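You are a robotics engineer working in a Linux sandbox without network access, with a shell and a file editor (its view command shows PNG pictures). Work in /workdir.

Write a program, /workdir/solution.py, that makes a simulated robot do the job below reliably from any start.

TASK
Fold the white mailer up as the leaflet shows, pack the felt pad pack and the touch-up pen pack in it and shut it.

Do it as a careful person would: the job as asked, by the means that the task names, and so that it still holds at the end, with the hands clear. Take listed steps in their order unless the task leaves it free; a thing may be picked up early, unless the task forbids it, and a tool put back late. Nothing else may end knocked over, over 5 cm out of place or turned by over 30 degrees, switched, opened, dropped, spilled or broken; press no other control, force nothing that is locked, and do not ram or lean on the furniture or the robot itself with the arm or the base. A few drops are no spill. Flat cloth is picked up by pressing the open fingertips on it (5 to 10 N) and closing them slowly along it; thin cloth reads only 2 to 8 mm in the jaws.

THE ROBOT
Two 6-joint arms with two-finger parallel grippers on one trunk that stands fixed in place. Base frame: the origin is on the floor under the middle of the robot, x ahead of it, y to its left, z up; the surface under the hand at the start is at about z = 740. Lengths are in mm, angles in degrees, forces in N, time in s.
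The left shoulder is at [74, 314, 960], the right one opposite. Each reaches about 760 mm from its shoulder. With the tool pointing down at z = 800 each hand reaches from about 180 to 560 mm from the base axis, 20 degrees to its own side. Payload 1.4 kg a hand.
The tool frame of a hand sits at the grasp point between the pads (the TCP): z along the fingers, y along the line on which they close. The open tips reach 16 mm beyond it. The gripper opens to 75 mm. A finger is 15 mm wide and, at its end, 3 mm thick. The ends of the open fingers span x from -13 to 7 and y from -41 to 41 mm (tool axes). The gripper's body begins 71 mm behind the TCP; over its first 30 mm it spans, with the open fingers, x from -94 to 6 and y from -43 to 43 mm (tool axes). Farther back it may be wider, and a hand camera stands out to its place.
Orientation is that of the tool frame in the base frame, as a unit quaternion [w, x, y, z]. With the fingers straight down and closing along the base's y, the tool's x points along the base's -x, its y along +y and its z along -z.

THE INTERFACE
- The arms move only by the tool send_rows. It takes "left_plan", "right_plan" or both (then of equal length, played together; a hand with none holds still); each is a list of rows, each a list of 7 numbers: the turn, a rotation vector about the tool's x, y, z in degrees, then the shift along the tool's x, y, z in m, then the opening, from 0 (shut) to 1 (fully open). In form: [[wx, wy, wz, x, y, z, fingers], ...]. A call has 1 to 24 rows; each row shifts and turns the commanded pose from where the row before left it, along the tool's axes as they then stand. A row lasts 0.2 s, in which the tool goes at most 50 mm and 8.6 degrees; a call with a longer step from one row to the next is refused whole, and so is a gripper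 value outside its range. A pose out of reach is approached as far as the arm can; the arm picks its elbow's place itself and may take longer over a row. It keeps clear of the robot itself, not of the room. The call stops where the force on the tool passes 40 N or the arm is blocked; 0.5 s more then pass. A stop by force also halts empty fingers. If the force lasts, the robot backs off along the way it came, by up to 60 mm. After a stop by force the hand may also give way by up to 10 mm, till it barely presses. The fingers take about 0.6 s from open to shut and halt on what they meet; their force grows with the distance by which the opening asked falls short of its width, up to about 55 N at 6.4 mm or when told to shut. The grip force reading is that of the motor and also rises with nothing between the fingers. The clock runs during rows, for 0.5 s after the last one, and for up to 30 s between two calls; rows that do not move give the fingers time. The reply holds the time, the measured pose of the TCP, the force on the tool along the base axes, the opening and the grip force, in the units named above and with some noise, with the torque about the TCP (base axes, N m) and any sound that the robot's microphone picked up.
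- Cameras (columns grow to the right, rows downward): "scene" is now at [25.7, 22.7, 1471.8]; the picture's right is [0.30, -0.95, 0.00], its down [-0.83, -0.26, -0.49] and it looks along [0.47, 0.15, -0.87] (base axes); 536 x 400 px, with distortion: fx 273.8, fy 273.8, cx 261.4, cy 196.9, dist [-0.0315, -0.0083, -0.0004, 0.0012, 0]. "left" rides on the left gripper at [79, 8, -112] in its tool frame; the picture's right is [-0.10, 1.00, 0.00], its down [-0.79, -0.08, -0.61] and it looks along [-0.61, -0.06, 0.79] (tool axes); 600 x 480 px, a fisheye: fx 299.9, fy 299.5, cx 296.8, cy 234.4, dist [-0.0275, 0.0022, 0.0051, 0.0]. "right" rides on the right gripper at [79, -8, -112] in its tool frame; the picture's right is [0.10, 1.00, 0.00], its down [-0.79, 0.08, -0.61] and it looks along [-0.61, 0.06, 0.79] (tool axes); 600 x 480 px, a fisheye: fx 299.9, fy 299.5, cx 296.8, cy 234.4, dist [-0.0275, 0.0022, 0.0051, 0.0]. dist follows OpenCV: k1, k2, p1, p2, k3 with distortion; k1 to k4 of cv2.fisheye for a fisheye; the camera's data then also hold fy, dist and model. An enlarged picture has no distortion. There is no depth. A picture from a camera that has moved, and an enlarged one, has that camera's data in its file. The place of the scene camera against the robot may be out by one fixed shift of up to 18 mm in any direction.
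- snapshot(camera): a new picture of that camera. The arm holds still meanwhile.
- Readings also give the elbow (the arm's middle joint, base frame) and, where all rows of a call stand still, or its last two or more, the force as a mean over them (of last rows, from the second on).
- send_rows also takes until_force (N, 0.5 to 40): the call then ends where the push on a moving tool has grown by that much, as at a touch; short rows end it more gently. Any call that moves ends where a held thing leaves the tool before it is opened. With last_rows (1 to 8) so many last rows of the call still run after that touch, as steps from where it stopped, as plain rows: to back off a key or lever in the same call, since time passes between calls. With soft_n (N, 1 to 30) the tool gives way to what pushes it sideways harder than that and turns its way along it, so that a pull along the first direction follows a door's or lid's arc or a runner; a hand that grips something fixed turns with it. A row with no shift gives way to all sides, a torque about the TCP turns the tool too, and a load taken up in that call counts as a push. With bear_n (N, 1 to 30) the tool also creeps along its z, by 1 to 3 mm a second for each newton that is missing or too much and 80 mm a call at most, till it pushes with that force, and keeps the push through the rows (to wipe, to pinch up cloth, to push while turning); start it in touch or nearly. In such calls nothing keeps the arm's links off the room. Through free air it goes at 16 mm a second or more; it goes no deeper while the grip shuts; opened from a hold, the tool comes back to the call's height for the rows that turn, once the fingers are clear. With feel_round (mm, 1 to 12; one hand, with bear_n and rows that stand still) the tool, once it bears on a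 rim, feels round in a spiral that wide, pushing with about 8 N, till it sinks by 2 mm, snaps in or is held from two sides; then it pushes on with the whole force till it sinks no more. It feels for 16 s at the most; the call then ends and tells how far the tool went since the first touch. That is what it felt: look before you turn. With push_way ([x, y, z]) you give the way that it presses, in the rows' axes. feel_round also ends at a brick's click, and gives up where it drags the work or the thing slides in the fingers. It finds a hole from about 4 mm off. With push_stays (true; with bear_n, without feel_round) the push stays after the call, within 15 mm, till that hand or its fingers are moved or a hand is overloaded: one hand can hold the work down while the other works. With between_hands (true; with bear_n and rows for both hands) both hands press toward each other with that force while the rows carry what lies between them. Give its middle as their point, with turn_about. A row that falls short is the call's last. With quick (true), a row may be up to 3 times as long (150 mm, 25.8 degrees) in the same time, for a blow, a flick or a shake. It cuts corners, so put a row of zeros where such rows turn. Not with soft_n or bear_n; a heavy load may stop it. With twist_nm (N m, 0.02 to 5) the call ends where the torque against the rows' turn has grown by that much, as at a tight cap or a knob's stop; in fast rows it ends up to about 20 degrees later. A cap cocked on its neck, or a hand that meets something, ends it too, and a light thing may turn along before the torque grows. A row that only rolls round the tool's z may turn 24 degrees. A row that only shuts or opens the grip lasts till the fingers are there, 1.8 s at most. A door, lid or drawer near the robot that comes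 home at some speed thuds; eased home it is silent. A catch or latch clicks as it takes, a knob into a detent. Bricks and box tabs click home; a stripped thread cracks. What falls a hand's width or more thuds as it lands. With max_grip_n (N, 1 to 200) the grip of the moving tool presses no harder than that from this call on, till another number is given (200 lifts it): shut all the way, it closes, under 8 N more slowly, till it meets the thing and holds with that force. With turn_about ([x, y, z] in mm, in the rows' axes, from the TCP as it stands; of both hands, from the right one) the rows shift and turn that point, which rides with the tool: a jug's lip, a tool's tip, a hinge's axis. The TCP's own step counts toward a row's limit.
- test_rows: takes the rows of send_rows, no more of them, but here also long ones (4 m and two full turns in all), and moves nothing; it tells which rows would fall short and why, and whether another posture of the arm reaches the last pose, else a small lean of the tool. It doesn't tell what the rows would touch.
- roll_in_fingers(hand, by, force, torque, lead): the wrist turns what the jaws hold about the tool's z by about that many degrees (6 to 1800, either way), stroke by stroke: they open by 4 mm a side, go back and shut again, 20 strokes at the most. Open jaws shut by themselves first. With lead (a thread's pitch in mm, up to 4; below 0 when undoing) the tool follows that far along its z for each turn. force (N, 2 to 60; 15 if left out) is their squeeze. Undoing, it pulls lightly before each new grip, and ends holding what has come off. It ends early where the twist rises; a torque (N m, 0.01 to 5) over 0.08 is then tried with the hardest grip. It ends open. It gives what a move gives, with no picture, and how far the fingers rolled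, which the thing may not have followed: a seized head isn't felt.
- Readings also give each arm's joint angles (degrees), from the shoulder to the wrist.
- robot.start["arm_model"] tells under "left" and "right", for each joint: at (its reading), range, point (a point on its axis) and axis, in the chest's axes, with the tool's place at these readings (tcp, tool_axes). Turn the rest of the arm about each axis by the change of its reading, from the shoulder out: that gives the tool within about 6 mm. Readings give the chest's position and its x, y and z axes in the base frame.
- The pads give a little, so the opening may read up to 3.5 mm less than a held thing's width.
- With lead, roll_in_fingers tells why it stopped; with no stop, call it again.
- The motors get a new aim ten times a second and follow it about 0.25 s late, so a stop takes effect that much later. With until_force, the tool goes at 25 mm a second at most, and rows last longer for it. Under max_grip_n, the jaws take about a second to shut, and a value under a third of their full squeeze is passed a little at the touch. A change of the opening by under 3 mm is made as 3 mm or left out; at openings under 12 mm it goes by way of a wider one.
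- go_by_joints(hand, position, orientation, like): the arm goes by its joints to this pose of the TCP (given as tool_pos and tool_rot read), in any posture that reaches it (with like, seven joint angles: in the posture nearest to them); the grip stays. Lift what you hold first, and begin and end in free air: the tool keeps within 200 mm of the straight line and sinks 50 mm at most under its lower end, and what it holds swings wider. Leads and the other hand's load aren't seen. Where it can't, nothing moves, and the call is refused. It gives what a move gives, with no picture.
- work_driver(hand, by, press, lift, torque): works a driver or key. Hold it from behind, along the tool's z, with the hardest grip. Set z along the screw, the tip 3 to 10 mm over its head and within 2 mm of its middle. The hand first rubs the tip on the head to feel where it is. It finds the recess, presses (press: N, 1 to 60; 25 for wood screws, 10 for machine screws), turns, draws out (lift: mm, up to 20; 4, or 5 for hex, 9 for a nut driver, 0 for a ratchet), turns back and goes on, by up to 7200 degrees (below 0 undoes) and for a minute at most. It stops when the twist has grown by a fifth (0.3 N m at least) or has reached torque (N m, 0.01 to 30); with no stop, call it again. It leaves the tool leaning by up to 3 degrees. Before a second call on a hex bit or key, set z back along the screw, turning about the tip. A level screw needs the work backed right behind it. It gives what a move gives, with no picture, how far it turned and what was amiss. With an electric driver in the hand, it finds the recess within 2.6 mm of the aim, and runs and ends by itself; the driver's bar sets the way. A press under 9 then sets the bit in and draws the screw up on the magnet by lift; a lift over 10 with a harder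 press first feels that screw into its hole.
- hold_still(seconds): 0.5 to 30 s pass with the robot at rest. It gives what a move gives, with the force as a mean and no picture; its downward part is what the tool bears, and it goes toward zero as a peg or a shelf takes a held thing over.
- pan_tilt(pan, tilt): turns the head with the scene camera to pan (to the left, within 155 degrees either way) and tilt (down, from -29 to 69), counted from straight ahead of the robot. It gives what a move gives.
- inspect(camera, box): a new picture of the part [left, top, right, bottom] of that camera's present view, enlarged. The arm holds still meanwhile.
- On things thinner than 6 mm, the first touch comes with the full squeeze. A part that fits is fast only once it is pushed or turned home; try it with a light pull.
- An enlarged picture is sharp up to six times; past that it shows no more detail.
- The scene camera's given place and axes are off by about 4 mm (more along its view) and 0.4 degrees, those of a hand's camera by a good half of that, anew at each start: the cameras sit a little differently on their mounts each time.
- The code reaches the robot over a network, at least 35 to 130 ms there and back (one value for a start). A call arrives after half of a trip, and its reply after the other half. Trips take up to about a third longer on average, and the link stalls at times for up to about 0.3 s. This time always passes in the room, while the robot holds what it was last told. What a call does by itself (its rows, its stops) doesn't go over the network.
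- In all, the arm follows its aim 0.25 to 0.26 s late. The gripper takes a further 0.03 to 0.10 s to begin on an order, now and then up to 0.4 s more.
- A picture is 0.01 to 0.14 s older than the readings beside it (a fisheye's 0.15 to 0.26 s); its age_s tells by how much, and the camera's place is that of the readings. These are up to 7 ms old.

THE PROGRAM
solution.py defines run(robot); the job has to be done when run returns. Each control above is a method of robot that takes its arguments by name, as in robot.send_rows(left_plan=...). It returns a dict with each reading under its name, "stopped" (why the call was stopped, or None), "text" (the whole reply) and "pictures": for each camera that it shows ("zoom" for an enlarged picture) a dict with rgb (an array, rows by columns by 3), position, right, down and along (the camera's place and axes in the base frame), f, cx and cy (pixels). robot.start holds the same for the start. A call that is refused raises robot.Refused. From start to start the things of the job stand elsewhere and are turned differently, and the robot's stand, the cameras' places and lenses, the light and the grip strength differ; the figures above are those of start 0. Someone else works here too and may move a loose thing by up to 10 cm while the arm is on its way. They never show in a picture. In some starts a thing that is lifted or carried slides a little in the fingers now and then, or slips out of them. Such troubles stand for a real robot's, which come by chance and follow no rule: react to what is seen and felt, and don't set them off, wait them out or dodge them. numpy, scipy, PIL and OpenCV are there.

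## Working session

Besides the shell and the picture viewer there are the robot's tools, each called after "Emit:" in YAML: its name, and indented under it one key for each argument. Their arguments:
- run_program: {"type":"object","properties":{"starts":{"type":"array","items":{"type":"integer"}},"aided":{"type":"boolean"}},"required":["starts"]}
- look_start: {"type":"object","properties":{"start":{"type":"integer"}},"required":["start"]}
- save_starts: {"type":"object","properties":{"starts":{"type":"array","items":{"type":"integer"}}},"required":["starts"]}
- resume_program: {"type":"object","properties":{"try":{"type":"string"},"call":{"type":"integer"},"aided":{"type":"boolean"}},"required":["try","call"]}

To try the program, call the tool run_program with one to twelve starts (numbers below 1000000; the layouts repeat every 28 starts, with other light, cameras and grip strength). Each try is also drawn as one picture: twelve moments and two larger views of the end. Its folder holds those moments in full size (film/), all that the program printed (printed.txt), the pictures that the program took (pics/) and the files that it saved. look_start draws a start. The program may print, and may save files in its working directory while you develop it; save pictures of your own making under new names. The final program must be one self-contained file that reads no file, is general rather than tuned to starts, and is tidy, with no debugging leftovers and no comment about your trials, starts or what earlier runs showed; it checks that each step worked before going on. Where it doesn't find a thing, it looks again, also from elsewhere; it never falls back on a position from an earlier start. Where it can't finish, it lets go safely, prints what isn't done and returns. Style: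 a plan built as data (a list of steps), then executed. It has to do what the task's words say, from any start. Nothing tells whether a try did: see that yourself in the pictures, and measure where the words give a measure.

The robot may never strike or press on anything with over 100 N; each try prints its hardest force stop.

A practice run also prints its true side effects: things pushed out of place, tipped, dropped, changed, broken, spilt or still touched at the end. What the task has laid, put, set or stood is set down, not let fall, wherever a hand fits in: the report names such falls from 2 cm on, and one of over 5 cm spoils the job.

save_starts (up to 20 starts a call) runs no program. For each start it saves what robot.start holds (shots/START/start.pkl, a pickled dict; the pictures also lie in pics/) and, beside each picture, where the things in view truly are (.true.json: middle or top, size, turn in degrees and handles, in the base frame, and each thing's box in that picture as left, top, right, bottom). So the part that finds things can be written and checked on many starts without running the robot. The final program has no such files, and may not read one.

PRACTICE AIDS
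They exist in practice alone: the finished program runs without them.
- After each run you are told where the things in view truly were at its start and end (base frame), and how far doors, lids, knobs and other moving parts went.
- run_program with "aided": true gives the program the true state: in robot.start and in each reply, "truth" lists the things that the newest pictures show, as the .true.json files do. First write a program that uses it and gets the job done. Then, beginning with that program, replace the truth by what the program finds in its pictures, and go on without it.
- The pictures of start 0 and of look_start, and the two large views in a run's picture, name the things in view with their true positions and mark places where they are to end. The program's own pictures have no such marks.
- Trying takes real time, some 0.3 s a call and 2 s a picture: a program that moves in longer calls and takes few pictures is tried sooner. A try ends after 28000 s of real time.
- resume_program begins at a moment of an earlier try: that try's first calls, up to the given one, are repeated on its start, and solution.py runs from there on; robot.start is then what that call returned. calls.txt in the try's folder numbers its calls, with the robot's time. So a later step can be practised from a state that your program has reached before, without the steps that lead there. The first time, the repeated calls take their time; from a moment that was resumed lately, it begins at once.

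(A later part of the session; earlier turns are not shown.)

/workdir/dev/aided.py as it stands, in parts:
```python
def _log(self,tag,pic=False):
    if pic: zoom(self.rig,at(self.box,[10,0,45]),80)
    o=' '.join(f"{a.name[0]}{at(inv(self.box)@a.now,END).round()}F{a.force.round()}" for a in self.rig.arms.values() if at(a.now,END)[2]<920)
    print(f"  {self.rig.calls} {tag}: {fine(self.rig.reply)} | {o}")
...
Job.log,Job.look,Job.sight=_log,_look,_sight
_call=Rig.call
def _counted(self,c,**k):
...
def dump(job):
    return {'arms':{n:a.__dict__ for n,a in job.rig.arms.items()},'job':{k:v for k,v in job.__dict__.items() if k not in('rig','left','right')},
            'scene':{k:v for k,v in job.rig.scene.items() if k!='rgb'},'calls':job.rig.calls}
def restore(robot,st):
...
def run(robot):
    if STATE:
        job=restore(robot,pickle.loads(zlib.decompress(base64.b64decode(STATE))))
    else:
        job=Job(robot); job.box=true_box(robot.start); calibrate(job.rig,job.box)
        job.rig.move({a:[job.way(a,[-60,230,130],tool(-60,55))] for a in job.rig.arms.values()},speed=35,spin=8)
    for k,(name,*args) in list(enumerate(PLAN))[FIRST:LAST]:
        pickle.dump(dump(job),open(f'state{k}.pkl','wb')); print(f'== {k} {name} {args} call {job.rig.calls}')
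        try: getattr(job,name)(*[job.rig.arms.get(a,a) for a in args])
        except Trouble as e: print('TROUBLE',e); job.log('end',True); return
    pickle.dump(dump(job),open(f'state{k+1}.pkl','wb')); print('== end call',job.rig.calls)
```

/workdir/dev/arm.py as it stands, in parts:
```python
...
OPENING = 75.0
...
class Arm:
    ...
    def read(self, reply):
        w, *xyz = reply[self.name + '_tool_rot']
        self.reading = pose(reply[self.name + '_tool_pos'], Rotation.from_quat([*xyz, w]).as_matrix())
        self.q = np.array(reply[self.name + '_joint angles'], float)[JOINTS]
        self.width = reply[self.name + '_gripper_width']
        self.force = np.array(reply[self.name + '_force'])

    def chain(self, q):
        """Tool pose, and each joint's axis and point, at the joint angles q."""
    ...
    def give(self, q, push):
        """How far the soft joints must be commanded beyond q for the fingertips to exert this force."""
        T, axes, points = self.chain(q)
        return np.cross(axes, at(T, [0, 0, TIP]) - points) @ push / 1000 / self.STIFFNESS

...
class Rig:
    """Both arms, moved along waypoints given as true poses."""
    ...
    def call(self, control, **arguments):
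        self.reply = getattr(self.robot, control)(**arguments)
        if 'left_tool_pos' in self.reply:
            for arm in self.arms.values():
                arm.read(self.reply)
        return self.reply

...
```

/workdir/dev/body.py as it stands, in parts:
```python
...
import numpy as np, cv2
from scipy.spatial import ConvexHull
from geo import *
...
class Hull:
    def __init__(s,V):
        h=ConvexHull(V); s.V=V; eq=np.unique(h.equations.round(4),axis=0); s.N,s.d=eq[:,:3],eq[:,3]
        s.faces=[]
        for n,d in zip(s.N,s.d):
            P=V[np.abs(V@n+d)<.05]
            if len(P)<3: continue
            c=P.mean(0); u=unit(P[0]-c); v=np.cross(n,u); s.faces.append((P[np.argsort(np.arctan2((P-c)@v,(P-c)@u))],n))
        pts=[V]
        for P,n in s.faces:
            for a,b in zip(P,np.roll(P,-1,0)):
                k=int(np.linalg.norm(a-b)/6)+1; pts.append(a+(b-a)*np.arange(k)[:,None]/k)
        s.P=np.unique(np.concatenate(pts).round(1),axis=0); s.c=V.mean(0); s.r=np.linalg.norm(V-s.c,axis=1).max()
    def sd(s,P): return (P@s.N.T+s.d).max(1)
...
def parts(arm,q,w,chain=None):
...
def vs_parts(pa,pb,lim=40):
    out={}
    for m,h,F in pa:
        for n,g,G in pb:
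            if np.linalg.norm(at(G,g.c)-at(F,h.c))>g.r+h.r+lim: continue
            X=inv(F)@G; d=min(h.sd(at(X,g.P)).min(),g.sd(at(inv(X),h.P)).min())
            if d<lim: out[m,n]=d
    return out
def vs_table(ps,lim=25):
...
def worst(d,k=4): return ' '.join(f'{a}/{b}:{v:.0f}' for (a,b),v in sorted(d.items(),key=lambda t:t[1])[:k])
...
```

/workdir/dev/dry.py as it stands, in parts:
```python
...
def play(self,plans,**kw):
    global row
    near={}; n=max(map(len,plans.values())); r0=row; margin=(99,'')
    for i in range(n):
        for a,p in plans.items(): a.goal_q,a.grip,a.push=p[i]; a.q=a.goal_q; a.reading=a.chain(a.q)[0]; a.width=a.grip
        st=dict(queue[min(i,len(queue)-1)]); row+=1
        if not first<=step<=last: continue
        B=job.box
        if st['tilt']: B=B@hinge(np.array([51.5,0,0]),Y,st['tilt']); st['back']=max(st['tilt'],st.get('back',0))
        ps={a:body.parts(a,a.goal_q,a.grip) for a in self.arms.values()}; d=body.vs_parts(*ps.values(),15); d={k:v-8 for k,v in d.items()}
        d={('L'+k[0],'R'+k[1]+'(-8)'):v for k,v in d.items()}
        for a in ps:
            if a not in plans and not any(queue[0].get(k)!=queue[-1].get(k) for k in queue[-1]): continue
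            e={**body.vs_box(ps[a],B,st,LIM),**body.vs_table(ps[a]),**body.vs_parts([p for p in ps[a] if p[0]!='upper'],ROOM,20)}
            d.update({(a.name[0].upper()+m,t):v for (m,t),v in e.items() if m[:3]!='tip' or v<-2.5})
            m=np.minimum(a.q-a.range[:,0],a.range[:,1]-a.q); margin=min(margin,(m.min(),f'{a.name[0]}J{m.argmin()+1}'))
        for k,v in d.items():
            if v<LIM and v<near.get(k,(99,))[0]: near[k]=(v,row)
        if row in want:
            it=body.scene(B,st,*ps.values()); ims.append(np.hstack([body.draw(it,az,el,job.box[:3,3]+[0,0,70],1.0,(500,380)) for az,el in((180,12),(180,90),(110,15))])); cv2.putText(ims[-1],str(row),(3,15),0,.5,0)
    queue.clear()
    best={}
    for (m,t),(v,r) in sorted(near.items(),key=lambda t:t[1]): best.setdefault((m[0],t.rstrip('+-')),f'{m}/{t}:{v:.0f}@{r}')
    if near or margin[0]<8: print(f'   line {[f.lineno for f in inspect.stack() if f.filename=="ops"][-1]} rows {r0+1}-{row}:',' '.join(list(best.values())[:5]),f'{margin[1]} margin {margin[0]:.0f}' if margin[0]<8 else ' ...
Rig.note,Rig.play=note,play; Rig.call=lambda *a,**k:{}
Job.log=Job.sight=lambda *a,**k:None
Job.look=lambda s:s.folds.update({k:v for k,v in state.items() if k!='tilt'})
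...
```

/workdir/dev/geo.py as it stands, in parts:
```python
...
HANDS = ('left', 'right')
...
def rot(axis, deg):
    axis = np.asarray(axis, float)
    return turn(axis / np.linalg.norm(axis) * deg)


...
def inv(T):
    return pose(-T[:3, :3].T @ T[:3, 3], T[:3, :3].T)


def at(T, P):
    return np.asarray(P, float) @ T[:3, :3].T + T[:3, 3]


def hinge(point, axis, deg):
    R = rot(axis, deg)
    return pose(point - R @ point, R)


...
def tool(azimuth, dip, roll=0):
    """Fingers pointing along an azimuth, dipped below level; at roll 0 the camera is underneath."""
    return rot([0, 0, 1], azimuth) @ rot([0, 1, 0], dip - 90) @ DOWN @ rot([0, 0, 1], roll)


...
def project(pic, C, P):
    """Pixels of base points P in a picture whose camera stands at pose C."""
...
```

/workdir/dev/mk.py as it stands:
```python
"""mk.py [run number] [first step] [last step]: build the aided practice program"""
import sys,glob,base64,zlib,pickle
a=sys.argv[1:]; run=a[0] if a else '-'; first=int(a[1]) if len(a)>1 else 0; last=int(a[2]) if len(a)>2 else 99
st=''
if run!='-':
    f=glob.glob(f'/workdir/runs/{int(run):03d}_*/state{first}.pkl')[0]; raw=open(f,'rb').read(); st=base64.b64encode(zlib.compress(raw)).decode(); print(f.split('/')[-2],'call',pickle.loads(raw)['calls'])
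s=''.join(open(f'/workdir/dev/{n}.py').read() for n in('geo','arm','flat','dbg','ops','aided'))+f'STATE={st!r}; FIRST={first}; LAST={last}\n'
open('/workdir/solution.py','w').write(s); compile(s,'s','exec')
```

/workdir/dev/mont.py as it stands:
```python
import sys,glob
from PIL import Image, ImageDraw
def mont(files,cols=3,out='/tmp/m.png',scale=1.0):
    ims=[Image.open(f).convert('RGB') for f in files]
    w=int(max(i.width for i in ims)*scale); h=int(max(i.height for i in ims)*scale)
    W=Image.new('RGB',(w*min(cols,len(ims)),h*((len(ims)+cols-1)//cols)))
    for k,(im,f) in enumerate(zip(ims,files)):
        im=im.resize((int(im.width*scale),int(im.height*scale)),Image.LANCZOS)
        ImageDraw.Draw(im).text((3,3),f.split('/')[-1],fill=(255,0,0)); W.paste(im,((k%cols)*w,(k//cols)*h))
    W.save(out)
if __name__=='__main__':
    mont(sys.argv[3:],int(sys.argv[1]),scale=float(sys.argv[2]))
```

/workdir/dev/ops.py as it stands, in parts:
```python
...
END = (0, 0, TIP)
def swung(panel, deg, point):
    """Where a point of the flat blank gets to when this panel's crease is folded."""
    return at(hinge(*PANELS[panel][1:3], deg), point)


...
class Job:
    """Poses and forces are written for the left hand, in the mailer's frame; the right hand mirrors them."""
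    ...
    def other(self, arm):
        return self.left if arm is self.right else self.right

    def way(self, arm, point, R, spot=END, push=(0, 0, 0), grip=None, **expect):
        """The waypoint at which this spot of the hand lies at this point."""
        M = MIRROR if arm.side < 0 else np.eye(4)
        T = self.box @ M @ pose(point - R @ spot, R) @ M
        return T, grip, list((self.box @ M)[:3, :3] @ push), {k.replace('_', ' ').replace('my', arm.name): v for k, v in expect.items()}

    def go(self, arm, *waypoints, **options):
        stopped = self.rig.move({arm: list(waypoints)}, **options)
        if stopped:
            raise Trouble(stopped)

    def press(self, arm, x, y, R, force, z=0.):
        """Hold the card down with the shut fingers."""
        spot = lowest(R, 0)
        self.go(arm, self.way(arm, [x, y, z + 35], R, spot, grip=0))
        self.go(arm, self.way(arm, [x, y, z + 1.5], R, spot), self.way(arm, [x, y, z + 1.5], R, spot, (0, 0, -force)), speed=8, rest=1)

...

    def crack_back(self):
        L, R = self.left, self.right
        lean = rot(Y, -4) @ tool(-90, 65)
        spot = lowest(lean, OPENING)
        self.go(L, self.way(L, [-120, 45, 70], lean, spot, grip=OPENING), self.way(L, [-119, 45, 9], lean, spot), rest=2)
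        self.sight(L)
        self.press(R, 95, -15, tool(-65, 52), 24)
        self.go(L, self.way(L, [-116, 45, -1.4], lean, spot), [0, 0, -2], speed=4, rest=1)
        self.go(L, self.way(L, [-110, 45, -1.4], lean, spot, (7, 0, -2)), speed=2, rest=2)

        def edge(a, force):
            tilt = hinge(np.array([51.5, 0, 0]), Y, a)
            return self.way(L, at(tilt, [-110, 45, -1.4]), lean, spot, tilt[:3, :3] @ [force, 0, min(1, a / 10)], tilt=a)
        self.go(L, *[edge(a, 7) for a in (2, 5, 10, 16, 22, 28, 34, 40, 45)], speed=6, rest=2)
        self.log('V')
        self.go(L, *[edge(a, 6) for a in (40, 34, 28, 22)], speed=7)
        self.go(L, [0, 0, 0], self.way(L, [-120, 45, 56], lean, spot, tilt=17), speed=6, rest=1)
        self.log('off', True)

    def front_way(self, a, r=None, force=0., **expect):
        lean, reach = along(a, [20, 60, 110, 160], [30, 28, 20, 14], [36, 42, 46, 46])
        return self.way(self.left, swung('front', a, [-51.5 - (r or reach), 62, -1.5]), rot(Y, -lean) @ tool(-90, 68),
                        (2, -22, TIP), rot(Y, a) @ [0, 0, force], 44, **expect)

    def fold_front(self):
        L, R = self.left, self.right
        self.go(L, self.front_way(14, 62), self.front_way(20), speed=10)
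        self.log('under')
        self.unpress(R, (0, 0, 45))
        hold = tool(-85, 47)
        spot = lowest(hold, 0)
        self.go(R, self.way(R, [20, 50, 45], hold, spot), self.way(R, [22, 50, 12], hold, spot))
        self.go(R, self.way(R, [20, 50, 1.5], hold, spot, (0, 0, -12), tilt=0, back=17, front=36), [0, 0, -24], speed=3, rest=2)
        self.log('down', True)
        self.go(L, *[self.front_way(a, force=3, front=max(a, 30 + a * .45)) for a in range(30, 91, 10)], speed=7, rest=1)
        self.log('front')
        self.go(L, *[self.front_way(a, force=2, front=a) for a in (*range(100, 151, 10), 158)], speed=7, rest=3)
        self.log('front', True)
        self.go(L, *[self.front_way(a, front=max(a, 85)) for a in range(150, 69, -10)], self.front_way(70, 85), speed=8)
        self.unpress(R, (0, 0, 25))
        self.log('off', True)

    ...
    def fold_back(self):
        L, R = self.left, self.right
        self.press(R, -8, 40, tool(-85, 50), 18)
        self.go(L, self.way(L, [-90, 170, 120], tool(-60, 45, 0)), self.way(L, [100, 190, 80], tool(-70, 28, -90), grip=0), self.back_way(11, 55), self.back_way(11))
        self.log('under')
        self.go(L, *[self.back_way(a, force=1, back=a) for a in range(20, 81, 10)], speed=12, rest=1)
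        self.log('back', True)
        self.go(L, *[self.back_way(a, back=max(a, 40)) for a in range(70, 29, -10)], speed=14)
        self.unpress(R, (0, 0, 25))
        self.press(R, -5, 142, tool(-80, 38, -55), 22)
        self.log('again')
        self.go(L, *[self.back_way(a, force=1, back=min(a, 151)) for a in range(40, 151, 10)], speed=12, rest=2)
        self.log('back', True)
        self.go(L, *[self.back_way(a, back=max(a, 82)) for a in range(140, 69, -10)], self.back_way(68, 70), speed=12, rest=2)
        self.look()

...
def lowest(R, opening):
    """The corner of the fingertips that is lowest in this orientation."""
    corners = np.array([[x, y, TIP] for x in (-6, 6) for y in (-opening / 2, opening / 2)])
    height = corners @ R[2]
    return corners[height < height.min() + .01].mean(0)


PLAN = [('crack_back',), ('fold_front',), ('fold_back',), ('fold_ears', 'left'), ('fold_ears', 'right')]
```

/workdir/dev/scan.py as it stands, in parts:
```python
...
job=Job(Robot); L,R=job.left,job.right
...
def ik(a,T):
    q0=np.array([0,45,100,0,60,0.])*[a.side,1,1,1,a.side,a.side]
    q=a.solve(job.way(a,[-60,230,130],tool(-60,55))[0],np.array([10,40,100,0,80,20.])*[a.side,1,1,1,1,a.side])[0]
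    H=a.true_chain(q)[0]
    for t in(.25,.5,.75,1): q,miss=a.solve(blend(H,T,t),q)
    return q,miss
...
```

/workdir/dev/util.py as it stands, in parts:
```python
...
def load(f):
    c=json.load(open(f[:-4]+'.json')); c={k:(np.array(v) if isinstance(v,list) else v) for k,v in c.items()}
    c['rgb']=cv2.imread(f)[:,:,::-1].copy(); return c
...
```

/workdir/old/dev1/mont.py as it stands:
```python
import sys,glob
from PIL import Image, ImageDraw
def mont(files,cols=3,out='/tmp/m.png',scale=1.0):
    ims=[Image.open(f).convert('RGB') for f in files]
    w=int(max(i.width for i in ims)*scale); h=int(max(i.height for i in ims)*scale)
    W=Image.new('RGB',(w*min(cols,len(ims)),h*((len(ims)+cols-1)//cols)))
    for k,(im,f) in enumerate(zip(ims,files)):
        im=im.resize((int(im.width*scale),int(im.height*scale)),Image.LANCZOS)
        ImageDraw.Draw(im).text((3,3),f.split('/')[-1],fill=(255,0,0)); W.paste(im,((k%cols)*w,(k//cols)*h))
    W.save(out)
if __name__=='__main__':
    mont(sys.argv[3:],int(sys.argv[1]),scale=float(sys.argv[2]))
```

View /tmp/m.png

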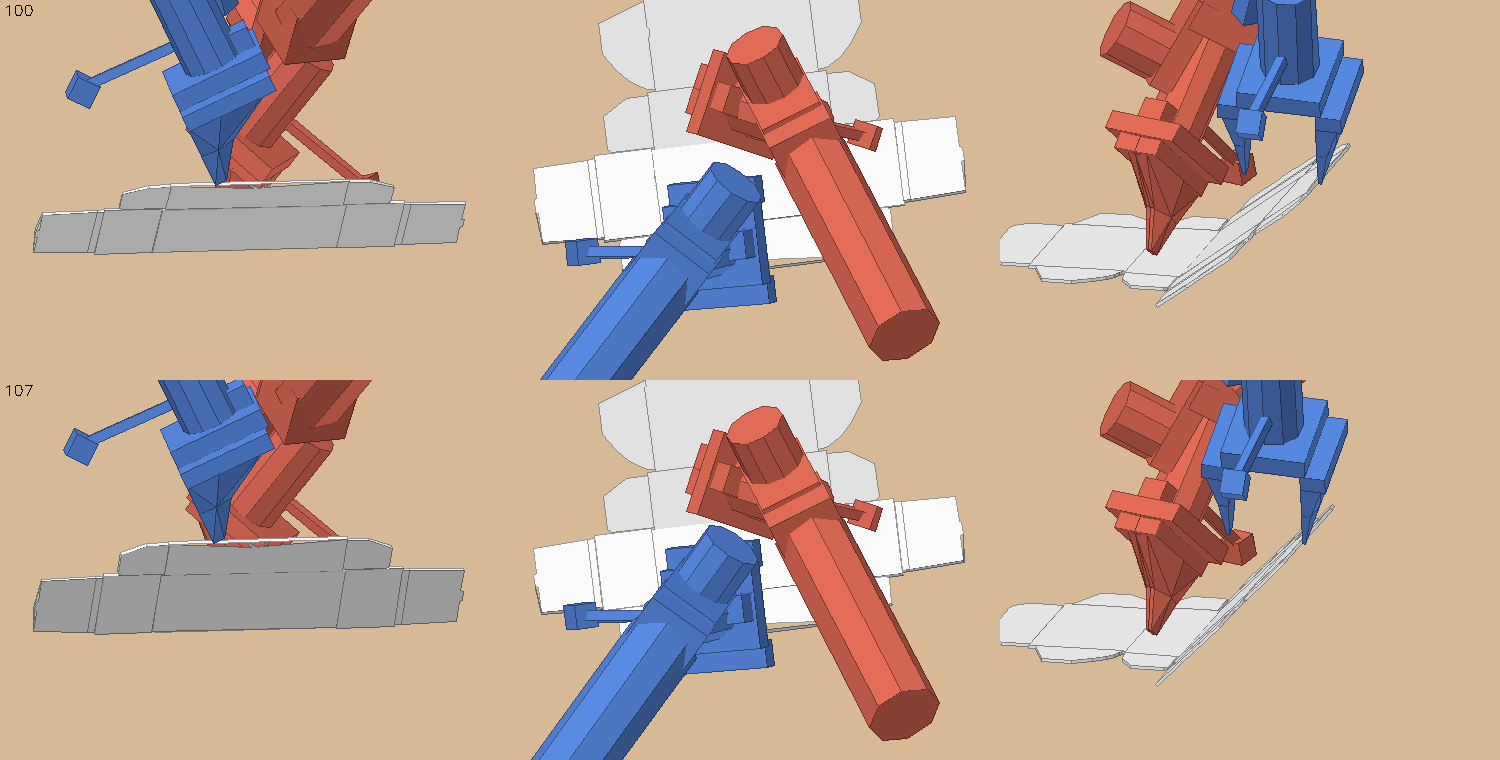

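```bash
cd /workdir/dev; tail -3 ../runs/032_start6/calls.txt | cut -c1-300; cat > t.py <<'E'
import pickle
exec(open('scan.py').read())
st=pickle.load(open('/workdir/runs/032_start6/state0.pkl','rb'))
for n,d in st['arms'].items(): job.rig.arms[n].__dict__.update(d)
job.box=st['job']['box']; print(L.errors,R.errors)
from scipy.spatial import cKDTree
lean = rot(Y, -4) @ tool(-90, 65); spot = lowest(lean, OPENING)
def cmd(a,w):
    q,_=ik(a,w[0]); return q+a.give(q,np.array(w[2]))
h=tool(-65,52); qr=cmd(R,job.way(R,np.array([95,-15,1.5]),h,lowest(h,0),(0,0,-24)))
for a in(22,25,28,31,45):
    tilt = hinge(np.array([51.5, 0, 0]), Y, a)
    ql=cmd(L,job.way(L, at(tilt, [-110, 45, -1.4]), lean, spot, tilt[:3, :3] @ [7, 0, 1]))
    pa,pb=body.parts(L,ql,75,L.chain),body.parts(R,qr,0,R.chain)
    d={(m,n):cKDTree(at(F,h.P)).query(at(G,g.P))[0].min() for m,h,F in pa for n,g,G in pb}
    Wl,Wr=at(L.chain(ql)[0],[-44,0,-166]),at(R.chain(qr)[0],[-44,0,-166])
    print(a,body.worst(d,6),np.linalg.norm(Wl-Wr).round(),np.linalg.norm(L.chain(ql)[2][3]-R.chain(qr)[2][3]).round())
E
python3 t.py
```

```text
25 35.3 s send_rows
26 39.2 s send_rows
27 39.2 s inspect
[ -0.4  -1.1  -0.4  -3.6  -1.2  -4.1   0.    0.3   0.7 -10.   -2.6  -0.2] [-0.3 -0.6 -1.   0.7 -2.2  0.7  0.   0.3  0.6  5.6 -4.2 -3.6]
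22 carriage+/j4:19 body/j4:24 finger+/j4:25 carriage+/bracket:25 m5/j4:26 carriage+/motor:27 190.0 208.0
25 carriage+/j4:16 carriage+/bracket:21 finger+/j4:22 tip+/body:25 body/j4:26 finger+/body:28 192.0 210.0
28 carriage+/j4:12 carriage+/bracket:17 finger+/j4:21 tip+/body:23 body/fore:26 body/j4:28 195.0 212.0
31 carriage+/j4:11 carriage+/bracket:14 finger+/j4:20 tip+/body:21 body/fore:23 finger+/bracket:27 197.0 214.0
45 carriage+/j4:6 carriage+/bracket:7 finger+/j4:14 finger+/bracket:16 body/j4:16 tip+/body:18 209.0 224.0
```

```bash
cd /workdir/dev; python3 - <<'E'
s=open('ops.py').read()
s=s.replace("""    def crack_back(self):
        L, R = self.left, self.right""","""    def crack_back(self, L):
        R = self.other(L)""")
s=s.replace("""    def fold_front(self):
        L, R = self.left, self.right""","""    def fold_front(self, L):
        R = self.other(L)""")
s=s.replace("def front_way(self, a,","def front_way(self, arm, a,").replace("self.way(self.left, swung('front'","self.way(arm, swung('front'").replace("self.front_way(","self.front_way(L, ")
s=s.replace("('crack_back',), ('fold_front',)","('crack_back', 'right'), ('fold_front', 'right')")
s=s.replace("self.press(R, 95, -15, tool(-65, 52), 24)","self.press(R, 95, -10, tool(-88, 46), 24)").replace("rot(Y, -4) @ tool(-90, 65)","rot(Y, -4) @ tool(-90, 62)")
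s=s.replace("""        self.press(R, -8, 40, tool(-85, 50), 18)
        self.go(L, self.way(L, [-90, 170, 120], tool(-60, 45, 0)), self.way""","""        self.go(L, self.way(L, [20, 150, 110], tool(-75, 45, -20)))
        self.go(R, self.way(R, [-90, 110, 100], tool(-75, 50)), self.way(R, [-8, 50, 90], tool(-85, 50), grip=0))
        self.press(R, -8, 40, tool(-85, 50), 18)
        self.go(L, self.way""")
open('ops.py','w').write(s)
s=open('dry.py').read()
s=s.replace("d=body.vs_parts(*ps.values(),15); d={k:v-8 for k,v in d.items()}","d=body.vs_parts(*ps.values(),36); d={k:v-(8 if all(n.rstrip('+-') in HAND for n in k) else 28) for k,v in d.items()}")
s=s.replace("'R'+k[1]+'(-8)'","'R'+k[1]").replace("ROOM=[","HAND='tip finger carriage body motor lug cam stalk'.split()\nROOM=[",1)
open('dry.py','w').write(s)
s=open('body.py').read()
s=s.replace("""            X=inv(F)@G; d=min(h.sd(at(X,g.P)).min(),g.sd(at(inv(X),h.P)).min())
""","""            X=inv(F)@G; d=min(h.sd(at(X,g.P)).min(),g.sd(at(inv(X),h.P)).min())
            if 0<d<lim: d=max(d,min(d*2.5,h.tree.query(at(X,g.P))[0].min()-4))
""").replace("s.c=V.mean(0);","s.tree=cKDTree(s.P); s.c=V.mean(0);").replace("import ConvexHull","import ConvexHull,cKDTree")
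open('body.py','w').write(s)
E
python3 dry.py 0 2 450 -18 7; python3 dry.py 0 2 440 60 0
```

```text
0 crack_back ['right'] row 28
1 fold_front ['right'] row 126
   line 78 rows 127-134: Rtip-/front:-3@131 Rfinger+/right front ear:6@134 
   line 84 rows 151-159: Rfinger+/front:-1@152 
   line 86 rows 160-172: Rfinger+/front:5@160 
   line 88 rows 173-188: Lfinger-/front:6@184 Lcarriage-/left front ear:6@180 
   line 90 rows 189-211: Lfinger-/front:6@189 Lcarriage-/left front ear:6@193 
2 fold_back [] row 219
   line 103 rows 252-272: Ltip-/left wing:-5@272 
   line 105 rows 273-287: Ltip-/left wing:-7@273 Rm5/tuck:2@286 
   line 107 rows 288-297: Ltip-/left wing:-7@292 
   line 111 rows 326-351: Ltip-/left wing:-7@330 
   line 113 rows 352-375: Ltip+/left wing:-3@363 
rows 375
0 crack_back ['right'] row 30
1 fold_front ['right'] row 128
   line 78 rows 129-136: Rtip-/front:-3@133 Rfinger+/right front ear:6@136 
   line 84 rows 153-161: Rfinger+/front:-1@154 
   line 86 rows 162-174: Rfinger+/front:5@162 
   line 88 rows 175-190: Lfinger-/front:6@186 Lcarriage-/left front ear:6@182 
   line 90 rows 191-213: Lfinger-/front:6@191 Lcarriage-/left front ear:6@195 
2 fold_back [] row 221
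   line 103 rows 254-274: Ltip-/left wing:-5@274 
   line 105 rows 275-289: Ltip-/left wing:-7@275 
   line 107 rows 290-299: Ltip-/left wing:-7@294 
   line 111 rows 328-353: Ltip-/left wing:-7@332 
   line 113 rows 354-377: Ltip-/left wing:-3@365 
rows 377
```

```bash
cd /workdir/dev; python3 mk.py - 0 3
```

```text
(no output)
```

Emit:
run_program:
  starts: [6]
  aided: true

```text
start 6: the program ran to its end; ended at 110 s after 59 calls; force stops 0; side effects: ck box right side is still touched; picture: runs/033_start6/film.png
truly, at the start (base frame, mm): white mailer middle [450.0, -18.0, 741.0], turned -83.0 degrees; felt pad pack middle [523.0, -311.0, 748.0], turned -80.0 degrees; white mailer inside top [454.0, -18.0, 743.0], turned -83.0 degrees; touch-up pen pack middle [541.0, 303.0, 748.0], turned -81.0 degrees; white mailer right front ear middle [385.0, -139.0, 741.0], turned to -0.0 degrees (shut 90.0, open 0.0); white mailer front wall middle [370.0, -28.0, 741.0], turned to 0.0 degrees (shut 90.0, open 0.0); white mailer right outer wall middle [464.0, -140.0, 741.0], turned to -0.0 degrees (shut 90.0, open 0.0); white mailer right wall top middle [468.0, -172.0, 741.0], turned to -0.0 degrees (shut 90.0, open 0.0); white mailer right inner wall middle [472.0, -203.0, 741.0], turned to -0.0 degrees (shut 90.0, open 0.0); white mailer left front ear middle [359.0, 84.0, 741.0], turned to -0.0 degrees (shut 90.0, open 0.0); white mailer right back ear middle [542.0, -121.0, 741.0], turned to 0.0 degrees (shut 90.0, open 0.0); white mailer back wall middle [530.0, -9.0, 741.0], turned to -0.0 degrees (shut 90.0, open 0.0); white mailer left outer wall middle [436.0, 103.0, 741.0], turned to -0.0 degrees (shut 90.0, open 0.0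); white mailer left wall top middle [432.0, 135.0, 741.0], turned to -0.0 degrees (shut 90.0, open 0.0); white mailer left back ear middle [516.0, 102.0, 741.0], turned to 0.0 degrees (shut 90.0, open 0.0); white mailer right lid wing middle [621.0, -102.0, 741.0], turned to 0.0 degrees (shut 90.0, open 0.0)
truly, at the end (base frame, mm): white mailer middle [450.0, -19.0, 742.0], turned -83.0 degrees; felt pad pack middle [523.0, -311.0, 748.0], turned -80.0 degrees; white mailer inside top [454.0, -19.0, 743.0], turned -83.0 degrees; touch-up pen pack middle [551.0, 248.0, 748.0], turned -81.0 degrees; white mailer right wall top middle [468.0, -173.0, 741.0], turned to 0.3 degrees (shut 90.0, open 0.0); white mailer right inner wall middle [472.0, -204.0, 742.0], turned to -0.0 degrees (shut 90.0, open 0.0); white mailer right outer wall middle [464.0, -141.0, 741.0], turned to -0.0 degrees (shut 90.0, open 0.0); white mailer right front ear middle [384.0, -140.0, 742.0], turned to -0.0 degrees (shut 90.0, open 0.0); white mailer right back ear middle [541.0, -122.0, 744.0], turned to 0.1 degrees (shut 90.0, open 0.0); white mailer left back ear middle [516.0, 101.0, 744.0], turned to 0.1 degrees (shut 90.0, open 0.0); white mailer left inner wall middle [429.0, 166.0, 742.0], turned to -0.0 degrees (shut 90.0, open 0.0); white mailer left lid wing middle [596.0, 101.0, 752.0], turned to 0.1 degrees (shut 90.0, open 0.0); white mailer left wall top middle [432.0, 135.0, 742.0], turned to -0.0 degrees (shut 90.0, open 0.0); white mailer left outer wall middle [436.0, 102.0, 742.0], turned to 0.4 degrees (shut 90.0, open 0.0); white mailer right lid wing middle [620.0, -103.0, 752.0], turned to 0.1 degrees (shut 90.0, open 0.0); white mailer front wall middle [370.0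, -29.0, 742.0], turned to 0.2 degrees (shut 90.0, open 0.0)
truly, parts that move: white mailer right front ear turns from 90 (shut) to 0 (open) degrees: -0 at the start, -0 to -0 on the way, -0 at the end; white mailer front wall turns from 90 (shut) to 0 (open) degrees: 0 at the start, -0.2 to 0.3 on the way, 0.2 at the end; white mailer right outer wall turns from 90 (shut) to 0 (open) degrees: -0 at the start, -0 to 0.6 on the way, -0 at the end; white mailer right wall top turns from 90 (shut) to 0 (open) degrees: -0 at the start, -0 to 0.3 on the way, 0.3 at the end; white mailer right inner wall turns from 90 (shut) to 0 (open) degrees: -0 at the start, -0 to -0 on the way, -0 at the end; white mailer left front ear turns from 90 (shut) to 0 (open) degrees: -0 at the start, -0 to -0 on the way, 0 at the end; white mailer right back ear turns from 90 (shut) to 0 (open) degrees: 0 at the start, 0 to 0.1 on the way, 0.1 at the end; white mailer back wall turns from 90 (shut) to 0 (open) degrees: -0 at the start, -0 to 5.7 on the way, 5.7 at the end
== 0 crack_back ['right'] call 19
  27 V: back=4 @450,-19,745 y7 t4 | l[89. -8. -4.]F[-2.  5. 25.] r[ -7. -43. 120.]F[-0. -0.  0.]
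  30 off: back=4 @450,-19,745 y7 t4 | l[89. -8. -3.]F[-2.  4. 25.] r[-83. -40.  60.]F[ 1.  0. -0.]
== 1 fold_front ['right'] call 30
  31 under: back=3 @450,-19,744 y7 t3 | l[89. -8. -4.]F[-3.  4. 25.] r[-67. -61.  23.]F[-1. -1.  2.]
  35 down: back=5 @450,-18,741 y7 t0 | l[13. 54. -3.]F[-3.  5. 27.] r[-67. -61.  23.]F[-0.  0. -0.]
  36 front: back=5 @450,-19,741 y7 t0 | l[13. 54. -2.]F[-3.  5. 26.] r[-21. -60.  62.]F[-1. -1.  2.]
  38 front: back=5 @450,-19,741 y7 t0 | l[13. 54. -3.]F[-4.  4. 26.] r[ 12. -63.  25.]F[-1. -1.  1.]
  41 off: back=6 @451,-19,747 y7 t6 | l[19. 46. 29.]F[-0.  0. -1.] r[-62. -60.  90.]F[ 0.  1. -0.]
== 2 fold_back [] call 41
  46 under: back=6 @450,-19,741 y7 t0 | l[169. 108.  19.]F[-1.  1.  3.] r[-13. -39.   1.]F[ 0.  0. 17.]
  48 back: back=6 @450,-19,741 y7 t0 | l[ 79. 108. 114.]F[ 3.  0. -1.] r[-13. -39.   1.]F[ 1. -1. 19.]
  52 again: back=6 @450,-19,742 y7 t0 | l[156. 107.  51.]F[-2. -0.  0.] r[  -2. -144.   -1.]F[ 2. -0. 18.]
  55 back:  @450,-19,742 y7 t0 | l[-48. 110.  66.]F[-1.  0.  0.] r[  -2. -144.   -1.]F[ 2. -0. 17.]
  look [450.  -19.2] 
== end call 59
```

```bash
cd /workdir/dev; ls ../old | head -50; grep -n "edge\|lift" ../old/*.py | grep -i "V\b\|7\|9" | head -20; python3 - <<'E'
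s=open('ops.py').read()
s=s.replace("""        self.go(L, *[edge(a, 7) for a in (2, 5, 10, 16, 22, 28, 34, 40, 45)], speed=6, rest=2)
        self.log('V')""","""        self.log('push')
        for a in ((2, 5), (8, 11), (14, 17), (20, 24), (28, 34), (40, 45)):
            self.go(L, *[edge(a, 7) for a in a], speed=6)
            self.log('V')
            self.tipshot(L)""")
open('ops.py','w').write(s)
s=open('aided.py').read()
s=s.replace("_call=Rig.call","""def _tipshot(self,a,y=None):
    pic=dict(self.rig.hand_pics[a.name]); u,v=project(pic,a.mount,np.array([0,y if y is not None else -a.side*a.width/2,12.]))
    self.rig.call('inspect',camera=a.name,box=[int(u-40),int(v-36),int(u+40),int(v+28)])
Job.tipshot=_tipshot
_call=Rig.call""")
s=s.replace("'calls':job.rig.calls}","'calls':job.rig.calls}").replace("    for k,(name,*args) in","    job.rig.hand_pics={n:dict(f=300.,cx=298.,cy=238.,model='fisheye',dist=[-.0275,.002,.005,0]) for n in HANDS}\n    for k,(name,*args) in")
open('aided.py','w').write(s)
s=open('dry.py').read(); s=s.replace("Job.log=Job.sight=","Job.log=Job.sight=Job.tipshot="); open('dry.py','w').write(s)
E
python3 mk.py 33 0 1
```

```text
cal1.py
cal2.py
cal3.py
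cal4.py
cal5.py
cal6.py
cal7.py
dev1
e1.py
e10.py
e11.py
e12.py
e13.py
e14.py
e15.py
e16.py
e2.py
e3.py
e4.py
e5.py
e6.py
e7.py
e8.py
e9.py
f1.py
f2.py
f3.py
f4.py
f5.py
handview.py
lib0.py
reach.py
tips.py
033_start6 call 19
```

Emit:
resume_program:
  try: "033_start6"
  call: 19
  aided: true

```text
start 6: the program ran to its end; ended at 50 s after 21 calls; force stops 0; side effects: ck box back is still touched; picture: runs/034_start6/film.png
truly, at the start (base frame, mm): white mailer middle [450.0, -18.0, 741.0], turned -83.0 degrees; felt pad pack middle [523.0, -311.0, 748.0], turned -80.0 degrees; white mailer inside top [454.0, -18.0, 743.0], turned -83.0 degrees; touch-up pen pack middle [541.0, 303.0, 748.0], turned -81.0 degrees; white mailer right front ear middle [385.0, -139.0, 741.0], turned to -0.0 degrees (shut 90.0, open 0.0); white mailer front wall middle [370.0, -28.0, 741.0], turned to 0.0 degrees (shut 90.0, open 0.0); white mailer right outer wall middle [464.0, -140.0, 741.0], turned to -0.0 degrees (shut 90.0, open 0.0); white mailer right wall top middle [468.0, -172.0, 741.0], turned to -0.0 degrees (shut 90.0, open 0.0); white mailer right inner wall middle [472.0, -203.0, 741.0], turned to -0.0 degrees (shut 90.0, open 0.0); white mailer left front ear middle [359.0, 84.0, 741.0], turned to -0.0 degrees (shut 90.0, open 0.0); white mailer right back ear middle [542.0, -121.0, 741.0], turned to 0.0 degrees (shut 90.0, open 0.0); white mailer back wall middle [530.0, -9.0, 741.0], turned to -0.0 degrees (shut 90.0, open 0.0); white mailer left outer wall middle [436.0, 103.0, 741.0], turned to -0.0 degrees (shut 90.0, open 0.0); white mailer left wall top middle [432.0, 135.0, 741.0], turned to -0.0 degrees (shut 90.0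, open 0.0); white mailer left back ear middle [516.0, 102.0, 741.0], turned to 0.0 degrees (shut 90.0, open 0.0); white mailer right lid wing middle [621.0, -102.0, 741.0], turned to 0.0 degrees (shut 90.0, open 0.0)
truly, at the end (base frame, mm): white mailer middle [450.0, -19.0, 745.0], turned -83.0 degrees; felt pad pack middle [523.0, -311.0, 748.0], turned -80.0 degrees; white mailer inside top [454.0, -18.0, 746.0], turned -83.0 degrees; touch-up pen pack middle [541.0, 303.0, 748.0], turned -81.0 degrees; white mailer back wall middle [530.0, -9.0, 741.0], turned to 3.7 degrees (shut 90.0, open 0.0); white mailer lid middle [608.0, 0.0, 742.0], turned to 0.4 degrees (shut 90.0, open 0.0); white mailer front wall middle [371.0, -28.0, 750.0], turned to 0.4 degrees (shut 90.0, open 0.0); white mailer right front ear middle [385.0, -139.0, 750.0], turned to -0.0 degrees (shut 90.0, open 0.0); white mailer left back ear middle [515.0, 102.0, 742.0], turned to 0.1 degrees (shut 90.0, open 0.0); white mailer right back ear middle [542.0, -121.0, 742.0], turned to 0.1 degrees (shut 90.0, open 0.0); white mailer left lid wing middle [597.0, 102.0, 742.0], turned to 0.1 degrees (shut 90.0, open 0.0); white mailer right lid wing middle [621.0, -102.0, 742.0], turned to 0.1 degrees (shut 90.0, open 0.0); white mailer right outer wall middle [464.0, -140.0, 745.0], turned to 0.6 degrees (shut 90.0, open 0.0); white mailer tuck flap middle [683.0, 9.0, 742.0], turned to -0.0 degrees (shut 90.0, open 0.0); white mailer left outer wall middle [436.0, 103.0, 745.0], turned to 0.6 degrees (shut 90.0, open 0.0); white mailer right wall top middle [468.0, -172.0, 746.0], turned to -0.0 degrees (shut 90.0, open 0.0)
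truly, parts that move: white mailer right front ear turns from 90 (shut) to 0 (open) degrees: -0 at the start, -0 to -0 on the way, -0 at the end; white mailer front wall turns from 90 (shut) to 0 (open) degrees: 0 at the start, 0 to 5.9 on the way, 0.4 at the end; white mailer right outer wall turns from 90 (shut) to 0 (open) degrees: -0 at the start, -0 to 0.6 on the way, 0.6 at the end; white mailer right wall top turns from 90 (shut) to 0 (open) degrees: -0 at the start, -0 to -0 on the way, -0 at the end; white mailer right inner wall turns from 90 (shut) to 0 (open) degrees: -0 at the start, -0 to -0 on the way, -0 at the end; white mailer left front ear turns from 90 (shut) to 0 (open) degrees: -0 at the start, -0 to -0 on the way, -0 at the end; white mailer right back ear turns from 90 (shut) to 0 (open) degrees: 0 at the start, 0 to 0.1 on the way, 0.1 at the end; white mailer back wall turns from 90 (shut) to 0 (open) degrees: -0 at the start, -0 to 21.2 on the way, 3.7 at the end
== 0 crack_back ['right'] call 19
  25 push:  @450,-18,742 y7 t0 | l[89. -8. -4.]F[-2.  3. 25.] r[-69. -41.   5.]F[-4. -0. -1.]
  26 V: back=4 @450,-18,745 y7 t4 | l[89. -8. -4.]F[-3.  3. 25.] r[-68. -42.  19.]F[-6. -2. -1.]
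  28 V: back=9 front=3 @451,-18,750 y7 t9 | l[89. -8. -4.]F[-3.  3. 25.] r[-65. -42.  35.]F[-5. -1. -1.]
  30 V: back=14 front=6 @452,-18,755 y7 t15 | l[89. -8. -4.]F[-3.  4. 25.] r[-61. -42.  52.]F[-5.  0. -1.]
  32 V: back=21 front=6 @454,-18,761 y7 t22 | l[89. -8. -4.]F[-3.  4. 25.] r[-55. -42.  70.]F[-5. -1. -2.]
  34 V: back=4 @450,-19,745 y7 t4 | l[89. -8. -4.]F[-2.  3. 26.] r[-26. -42.  98.]F[-1.  0. -0.]
  36 V: back=4 @450,-19,745 y7 t4 | l[89. -8. -4.]F[-2.  4. 26.] r[ -7. -42. 121.]F[-2. -0. -0.]
  40 off: back=4 @450,-19,745 y7 t4 | l[89. -8. -3.]F[-2.  4. 24.] r[-84. -40.  61.]F[ 2.  0. -1.]
== end call 40
```

```bash
cd /workdir/runs/034_start6; ls pics; python3 ../../dev/mont.py 3 0.7 $(ls pics/*zoom*.png | head -6)
```

```text
026_right.json
026_right.png
033_zoom.json
033_zoom.png
036_zoom.json
036_zoom.png
038_zoom.json
038_zoom.png
040_zoom.json
040_zoom.png
042_zoom.json
042_zoom.png
045_zoom.json
045_zoom.png
049_zoom.json
049_zoom.png
```

View /tmp/m.png

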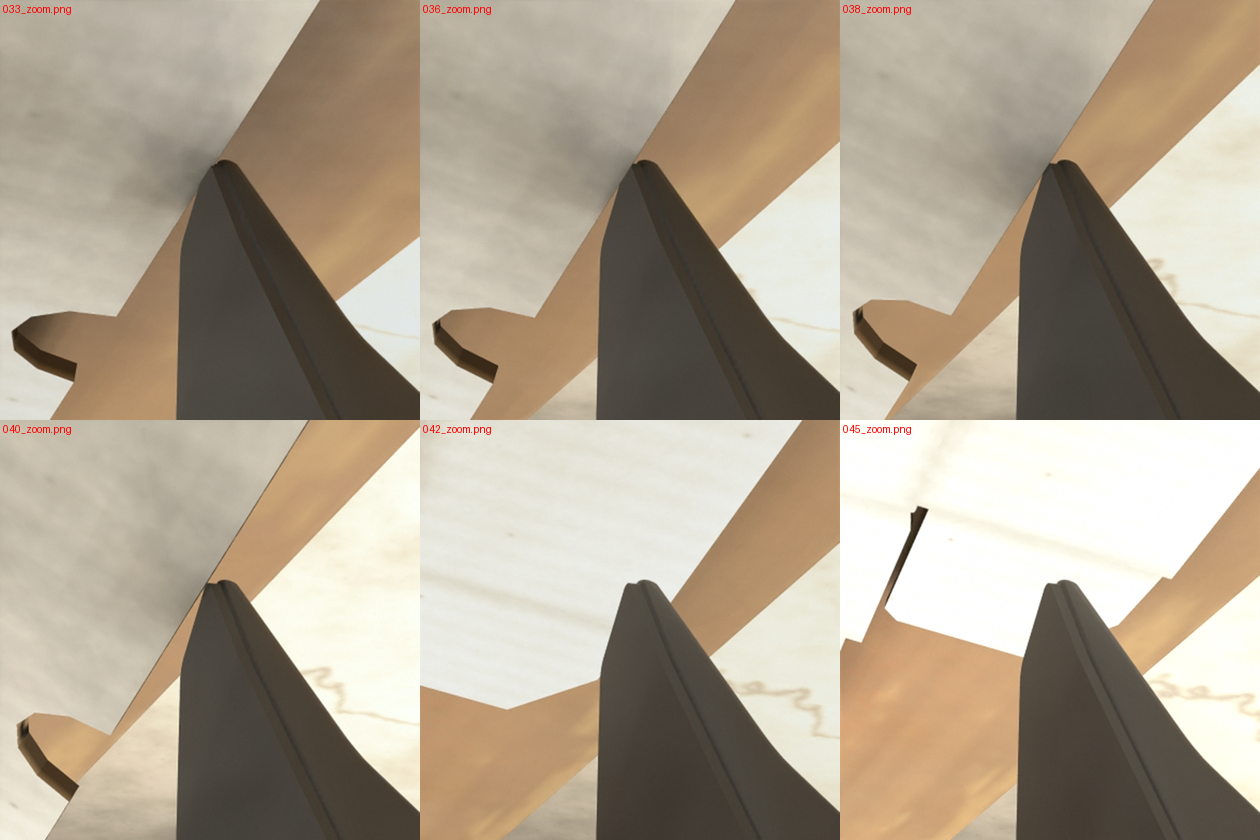

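```bash
cd /workdir/dev; python3 - <<'E'
s=open('ops.py').read()
s=s.replace("""        self.go(L, self.way(L, [-116, 45, -1.4], lean, spot), [0, 0, -2], speed=4, rest=1)
        self.go(L, self.way(L, [-110, 45, -1.4], lean, spot, (7, 0, -2)), speed=2, rest=2)
""","""        self.go(L, self.way(L, [-113, 45, -1.4], lean, spot), [0, 0, -7], speed=4, rest=1)
        self.log('down')
        self.go(L, self.way(L, [-109, 45, -1.4], lean, spot, (12, 0, -7)), speed=1, rest=2)
""").replace("*[edge(a, 7) for a in a]","*[edge(a, 8.5) for a in a]").replace("[-110, 45, -1.4]), lean","[-109, 45, -1.4]), lean").replace("((2, 5), (8, 11)","((0, 2, 5), (8, 11)")
open('ops.py','w').write(s)
s=open('aided.py').read()
s=s.replace("{at(inv(self.box)@a.now,END).round()}","{at(inv(self.box)@a.now,END).round(1)}")
open('aided.py','w').write(s)
E
python3 mk.py 33 0 1
```

```text
033_start6 call 19
```

Emit:
resume_program:
  try: "033_start6"
  call: 19
  aided: true

```text
start 6: the program ran to its end; ended at 51 s after 21 calls; force stops 0; side effects: ck box back is still touched; picture: runs/035_start6/film.png
truly, at the start (base frame, mm): white mailer middle [450.0, -18.0, 741.0], turned -83.0 degrees; felt pad pack middle [523.0, -311.0, 748.0], turned -80.0 degrees; white mailer inside top [454.0, -18.0, 743.0], turned -83.0 degrees; touch-up pen pack middle [541.0, 303.0, 748.0], turned -81.0 degrees; white mailer right front ear middle [385.0, -139.0, 741.0], turned to -0.0 degrees (shut 90.0, open 0.0); white mailer front wall middle [370.0, -28.0, 741.0], turned to 0.0 degrees (shut 90.0, open 0.0); white mailer right outer wall middle [464.0, -140.0, 741.0], turned to -0.0 degrees (shut 90.0, open 0.0); white mailer right wall top middle [468.0, -172.0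, 741.0], turned to -0.0 degrees (shut 90.0, open 0.0); white mailer right inner wall middle [472.0, -203.0, 741.0], turned to -0.0 degrees (shut 90.0, open 0.0); white mailer left front ear middle [359.0, 84.0, 741.0], turned to -0.0 degrees (shut 90.0, open 0.0); white mailer right back ear middle [542.0, -121.0, 741.0], turned to 0.0 degrees (shut 90.0, open 0.0); white mailer back wall middle [530.0, -9.0, 741.0], turned to -0.0 degrees (shut 90.0, open 0.0); white mailer left outer wall middle [436.0, 103.0, 741.0], turned to -0.0 degrees (shut 90.0, open 0.0); white mailer left wall top middle [432.0, 135.0, 741.0], turned to -0.0 degrees (shut 90.0, open 0.0); white mailer left back ear middle [516.0, 102.0, 741.0], turned to 0.0 degrees (shut 90.0, open 0.0); white mailer right lid wing middle [621.0, -102.0, 741.0], turned to 0.0 degrees (shut 90.0, open 0.0)
truly, at the end (base frame, mm): white mailer middle [452.0, -19.0, 748.0], turned -83.0 degrees; felt pad pack middle [523.0, -311.0, 748.0], turned -80.0 degrees; white mailer inside top [456.0, -19.0, 749.0], turned -83.0 degrees; touch-up pen pack middle [541.0, 303.0, 748.0], turned -81.0 degrees; white mailer back wall middle [531.0, -9.0, 741.0], turned to 7.3 degrees (shut 90.0, open 0.0); white mailer lid middle [609.0, 0.0, 742.0], turned to 0.5 degrees (shut 90.0, open 0.0); white mailer front wall middle [373.0, -29.0, 758.0], turned to 0.5 degrees (shut 90.0, open 0.0); white mailer right front ear middle [387.0, -140.0, 758.0], turned to -0.0 degrees (shut 90.0, open 0.0); white mailer left back ear middle [516.0, 102.0, 742.0], turned to 0.1 degrees (shut 90.0, open 0.0); white mailer right back ear middle [543.0, -121.0, 742.0], turned to 0.1 degrees (shut 90.0, open 0.0); white mailer left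 lid wing middle [597.0, 103.0, 742.0], turned to 0.1 degrees (shut 90.0, open 0.0); white mailer right lid wing middle [622.0, -102.0, 742.0], turned to 0.1 degrees (shut 90.0, open 0.0); white mailer right outer wall middle [467.0, -141.0, 749.0], turned to 1.2 degrees (shut 90.0, open 0.0); white mailer tuck flap middle [684.0, 10.0, 742.0], turned to -0.0 degrees (shut 90.0, open 0.0); white mailer left outer wall middle [437.0, 102.0, 749.0], turned to 1.2 degrees (shut 90.0, open 0.0); white mailer right wall top middle [471.0, -173.0, 749.0], turned to -0.0 degrees (shut 90.0, open 0.0)
truly, parts that move: white mailer right front ear turns from 90 (shut) to 0 (open) degrees: -0 at the start, -0 to -0 on the way, -0 at the end; white mailer front wall turns from 90 (shut) to 0 (open) degrees: 0 at the start, 0 to 6 on the way, 0.5 at the end; white mailer right outer wall turns from 90 (shut) to 0 (open) degrees: -0 at the start, -0 to 1.2 on the way, 1.2 at the end; white mailer right wall top turns from 90 (shut) to 0 (open) degrees: -0 at the start, -0 to -0 on the way, -0 at the end; white mailer right inner wall turns from 90 (shut) to 0 (open) degrees: -0 at the start, -0 to -0 on the way, -0 at the end; white mailer left front ear turns from 90 (shut) to 0 (open) degrees: -0 at the start, -0 to -0 on the way, -0 at the end; white mailer right back ear turns from 90 (shut) to 0 (open) degrees: 0 at the start, 0 to 0.1 on the way, 0.1 at the end; white mailer back wall turns from 90 (shut) to 0 (open) degrees: -0 at the start, -0 to 30.8 on the way, 7.3 at the end
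== 0 crack_back ['right'] call 19
  24 down:  @450,-18,742 y7 t0 | l[88.6 -8.1 -3.6]F[-3.  4. 24.] r[-79.7 -42.8   3. ]F[1. 0. 6.]
  25 push:  @451,-19,742 y7 t0 | l[89.8 -8.6 -3.5]F[-1.  3. 24.] r[-66.2 -46.    4.3]F[-6. -1.  3.]
  26 V: back=4 @452,-19,745 y7 t4 | l[89.8 -8.5 -3.6]F[-2.  2. 24.] r[-65.6 -45.4  18.3]F[-3. -2. -2.]
  28 V: back=9 front=3 @452,-19,750 y7 t9 | l[89.8 -8.6 -3.5]F[-2.  3. 24.] r[-63.9 -45.4  34.1]F[-5. -2. -2.]
  30 V: back=14 front=6 @453,-19,755 y7 t14 | l[89.8 -8.6 -3.4]F[-2.  4. 25.] r[-60.1 -45.5  50.7]F[-5. -1. -1.]
  32 V: back=21 front=6 @455,-19,761 y7 t21 | l[89.8 -8.6 -3.4]F[-2.  3. 25.] r[-53.7 -46.   68.6]F[-7. -2. -0.]
  34 V: back=31 front=6 @459,-18,769 y7 t31 | l[89.8 -8.6 -3.4]F[-2.  4. 25.] r[-40.8 -46.2  92.9]F[-6. -1.  2.]
  36 V: back=7 @452,-19,748 y7 t7 | l[89.7 -8.6 -3.5]F[-2.  2. 24.] r[ -6.5 -42.6 120.2]F[-2. -1.  1.]
  40 off: back=7 @452,-19,748 y7 t7 | l[89.7 -8.6 -3.4]F[-2.  3. 24.] r[-83.2 -40.6  61.6]F[-1.  0.  0.]
== end call 40
```

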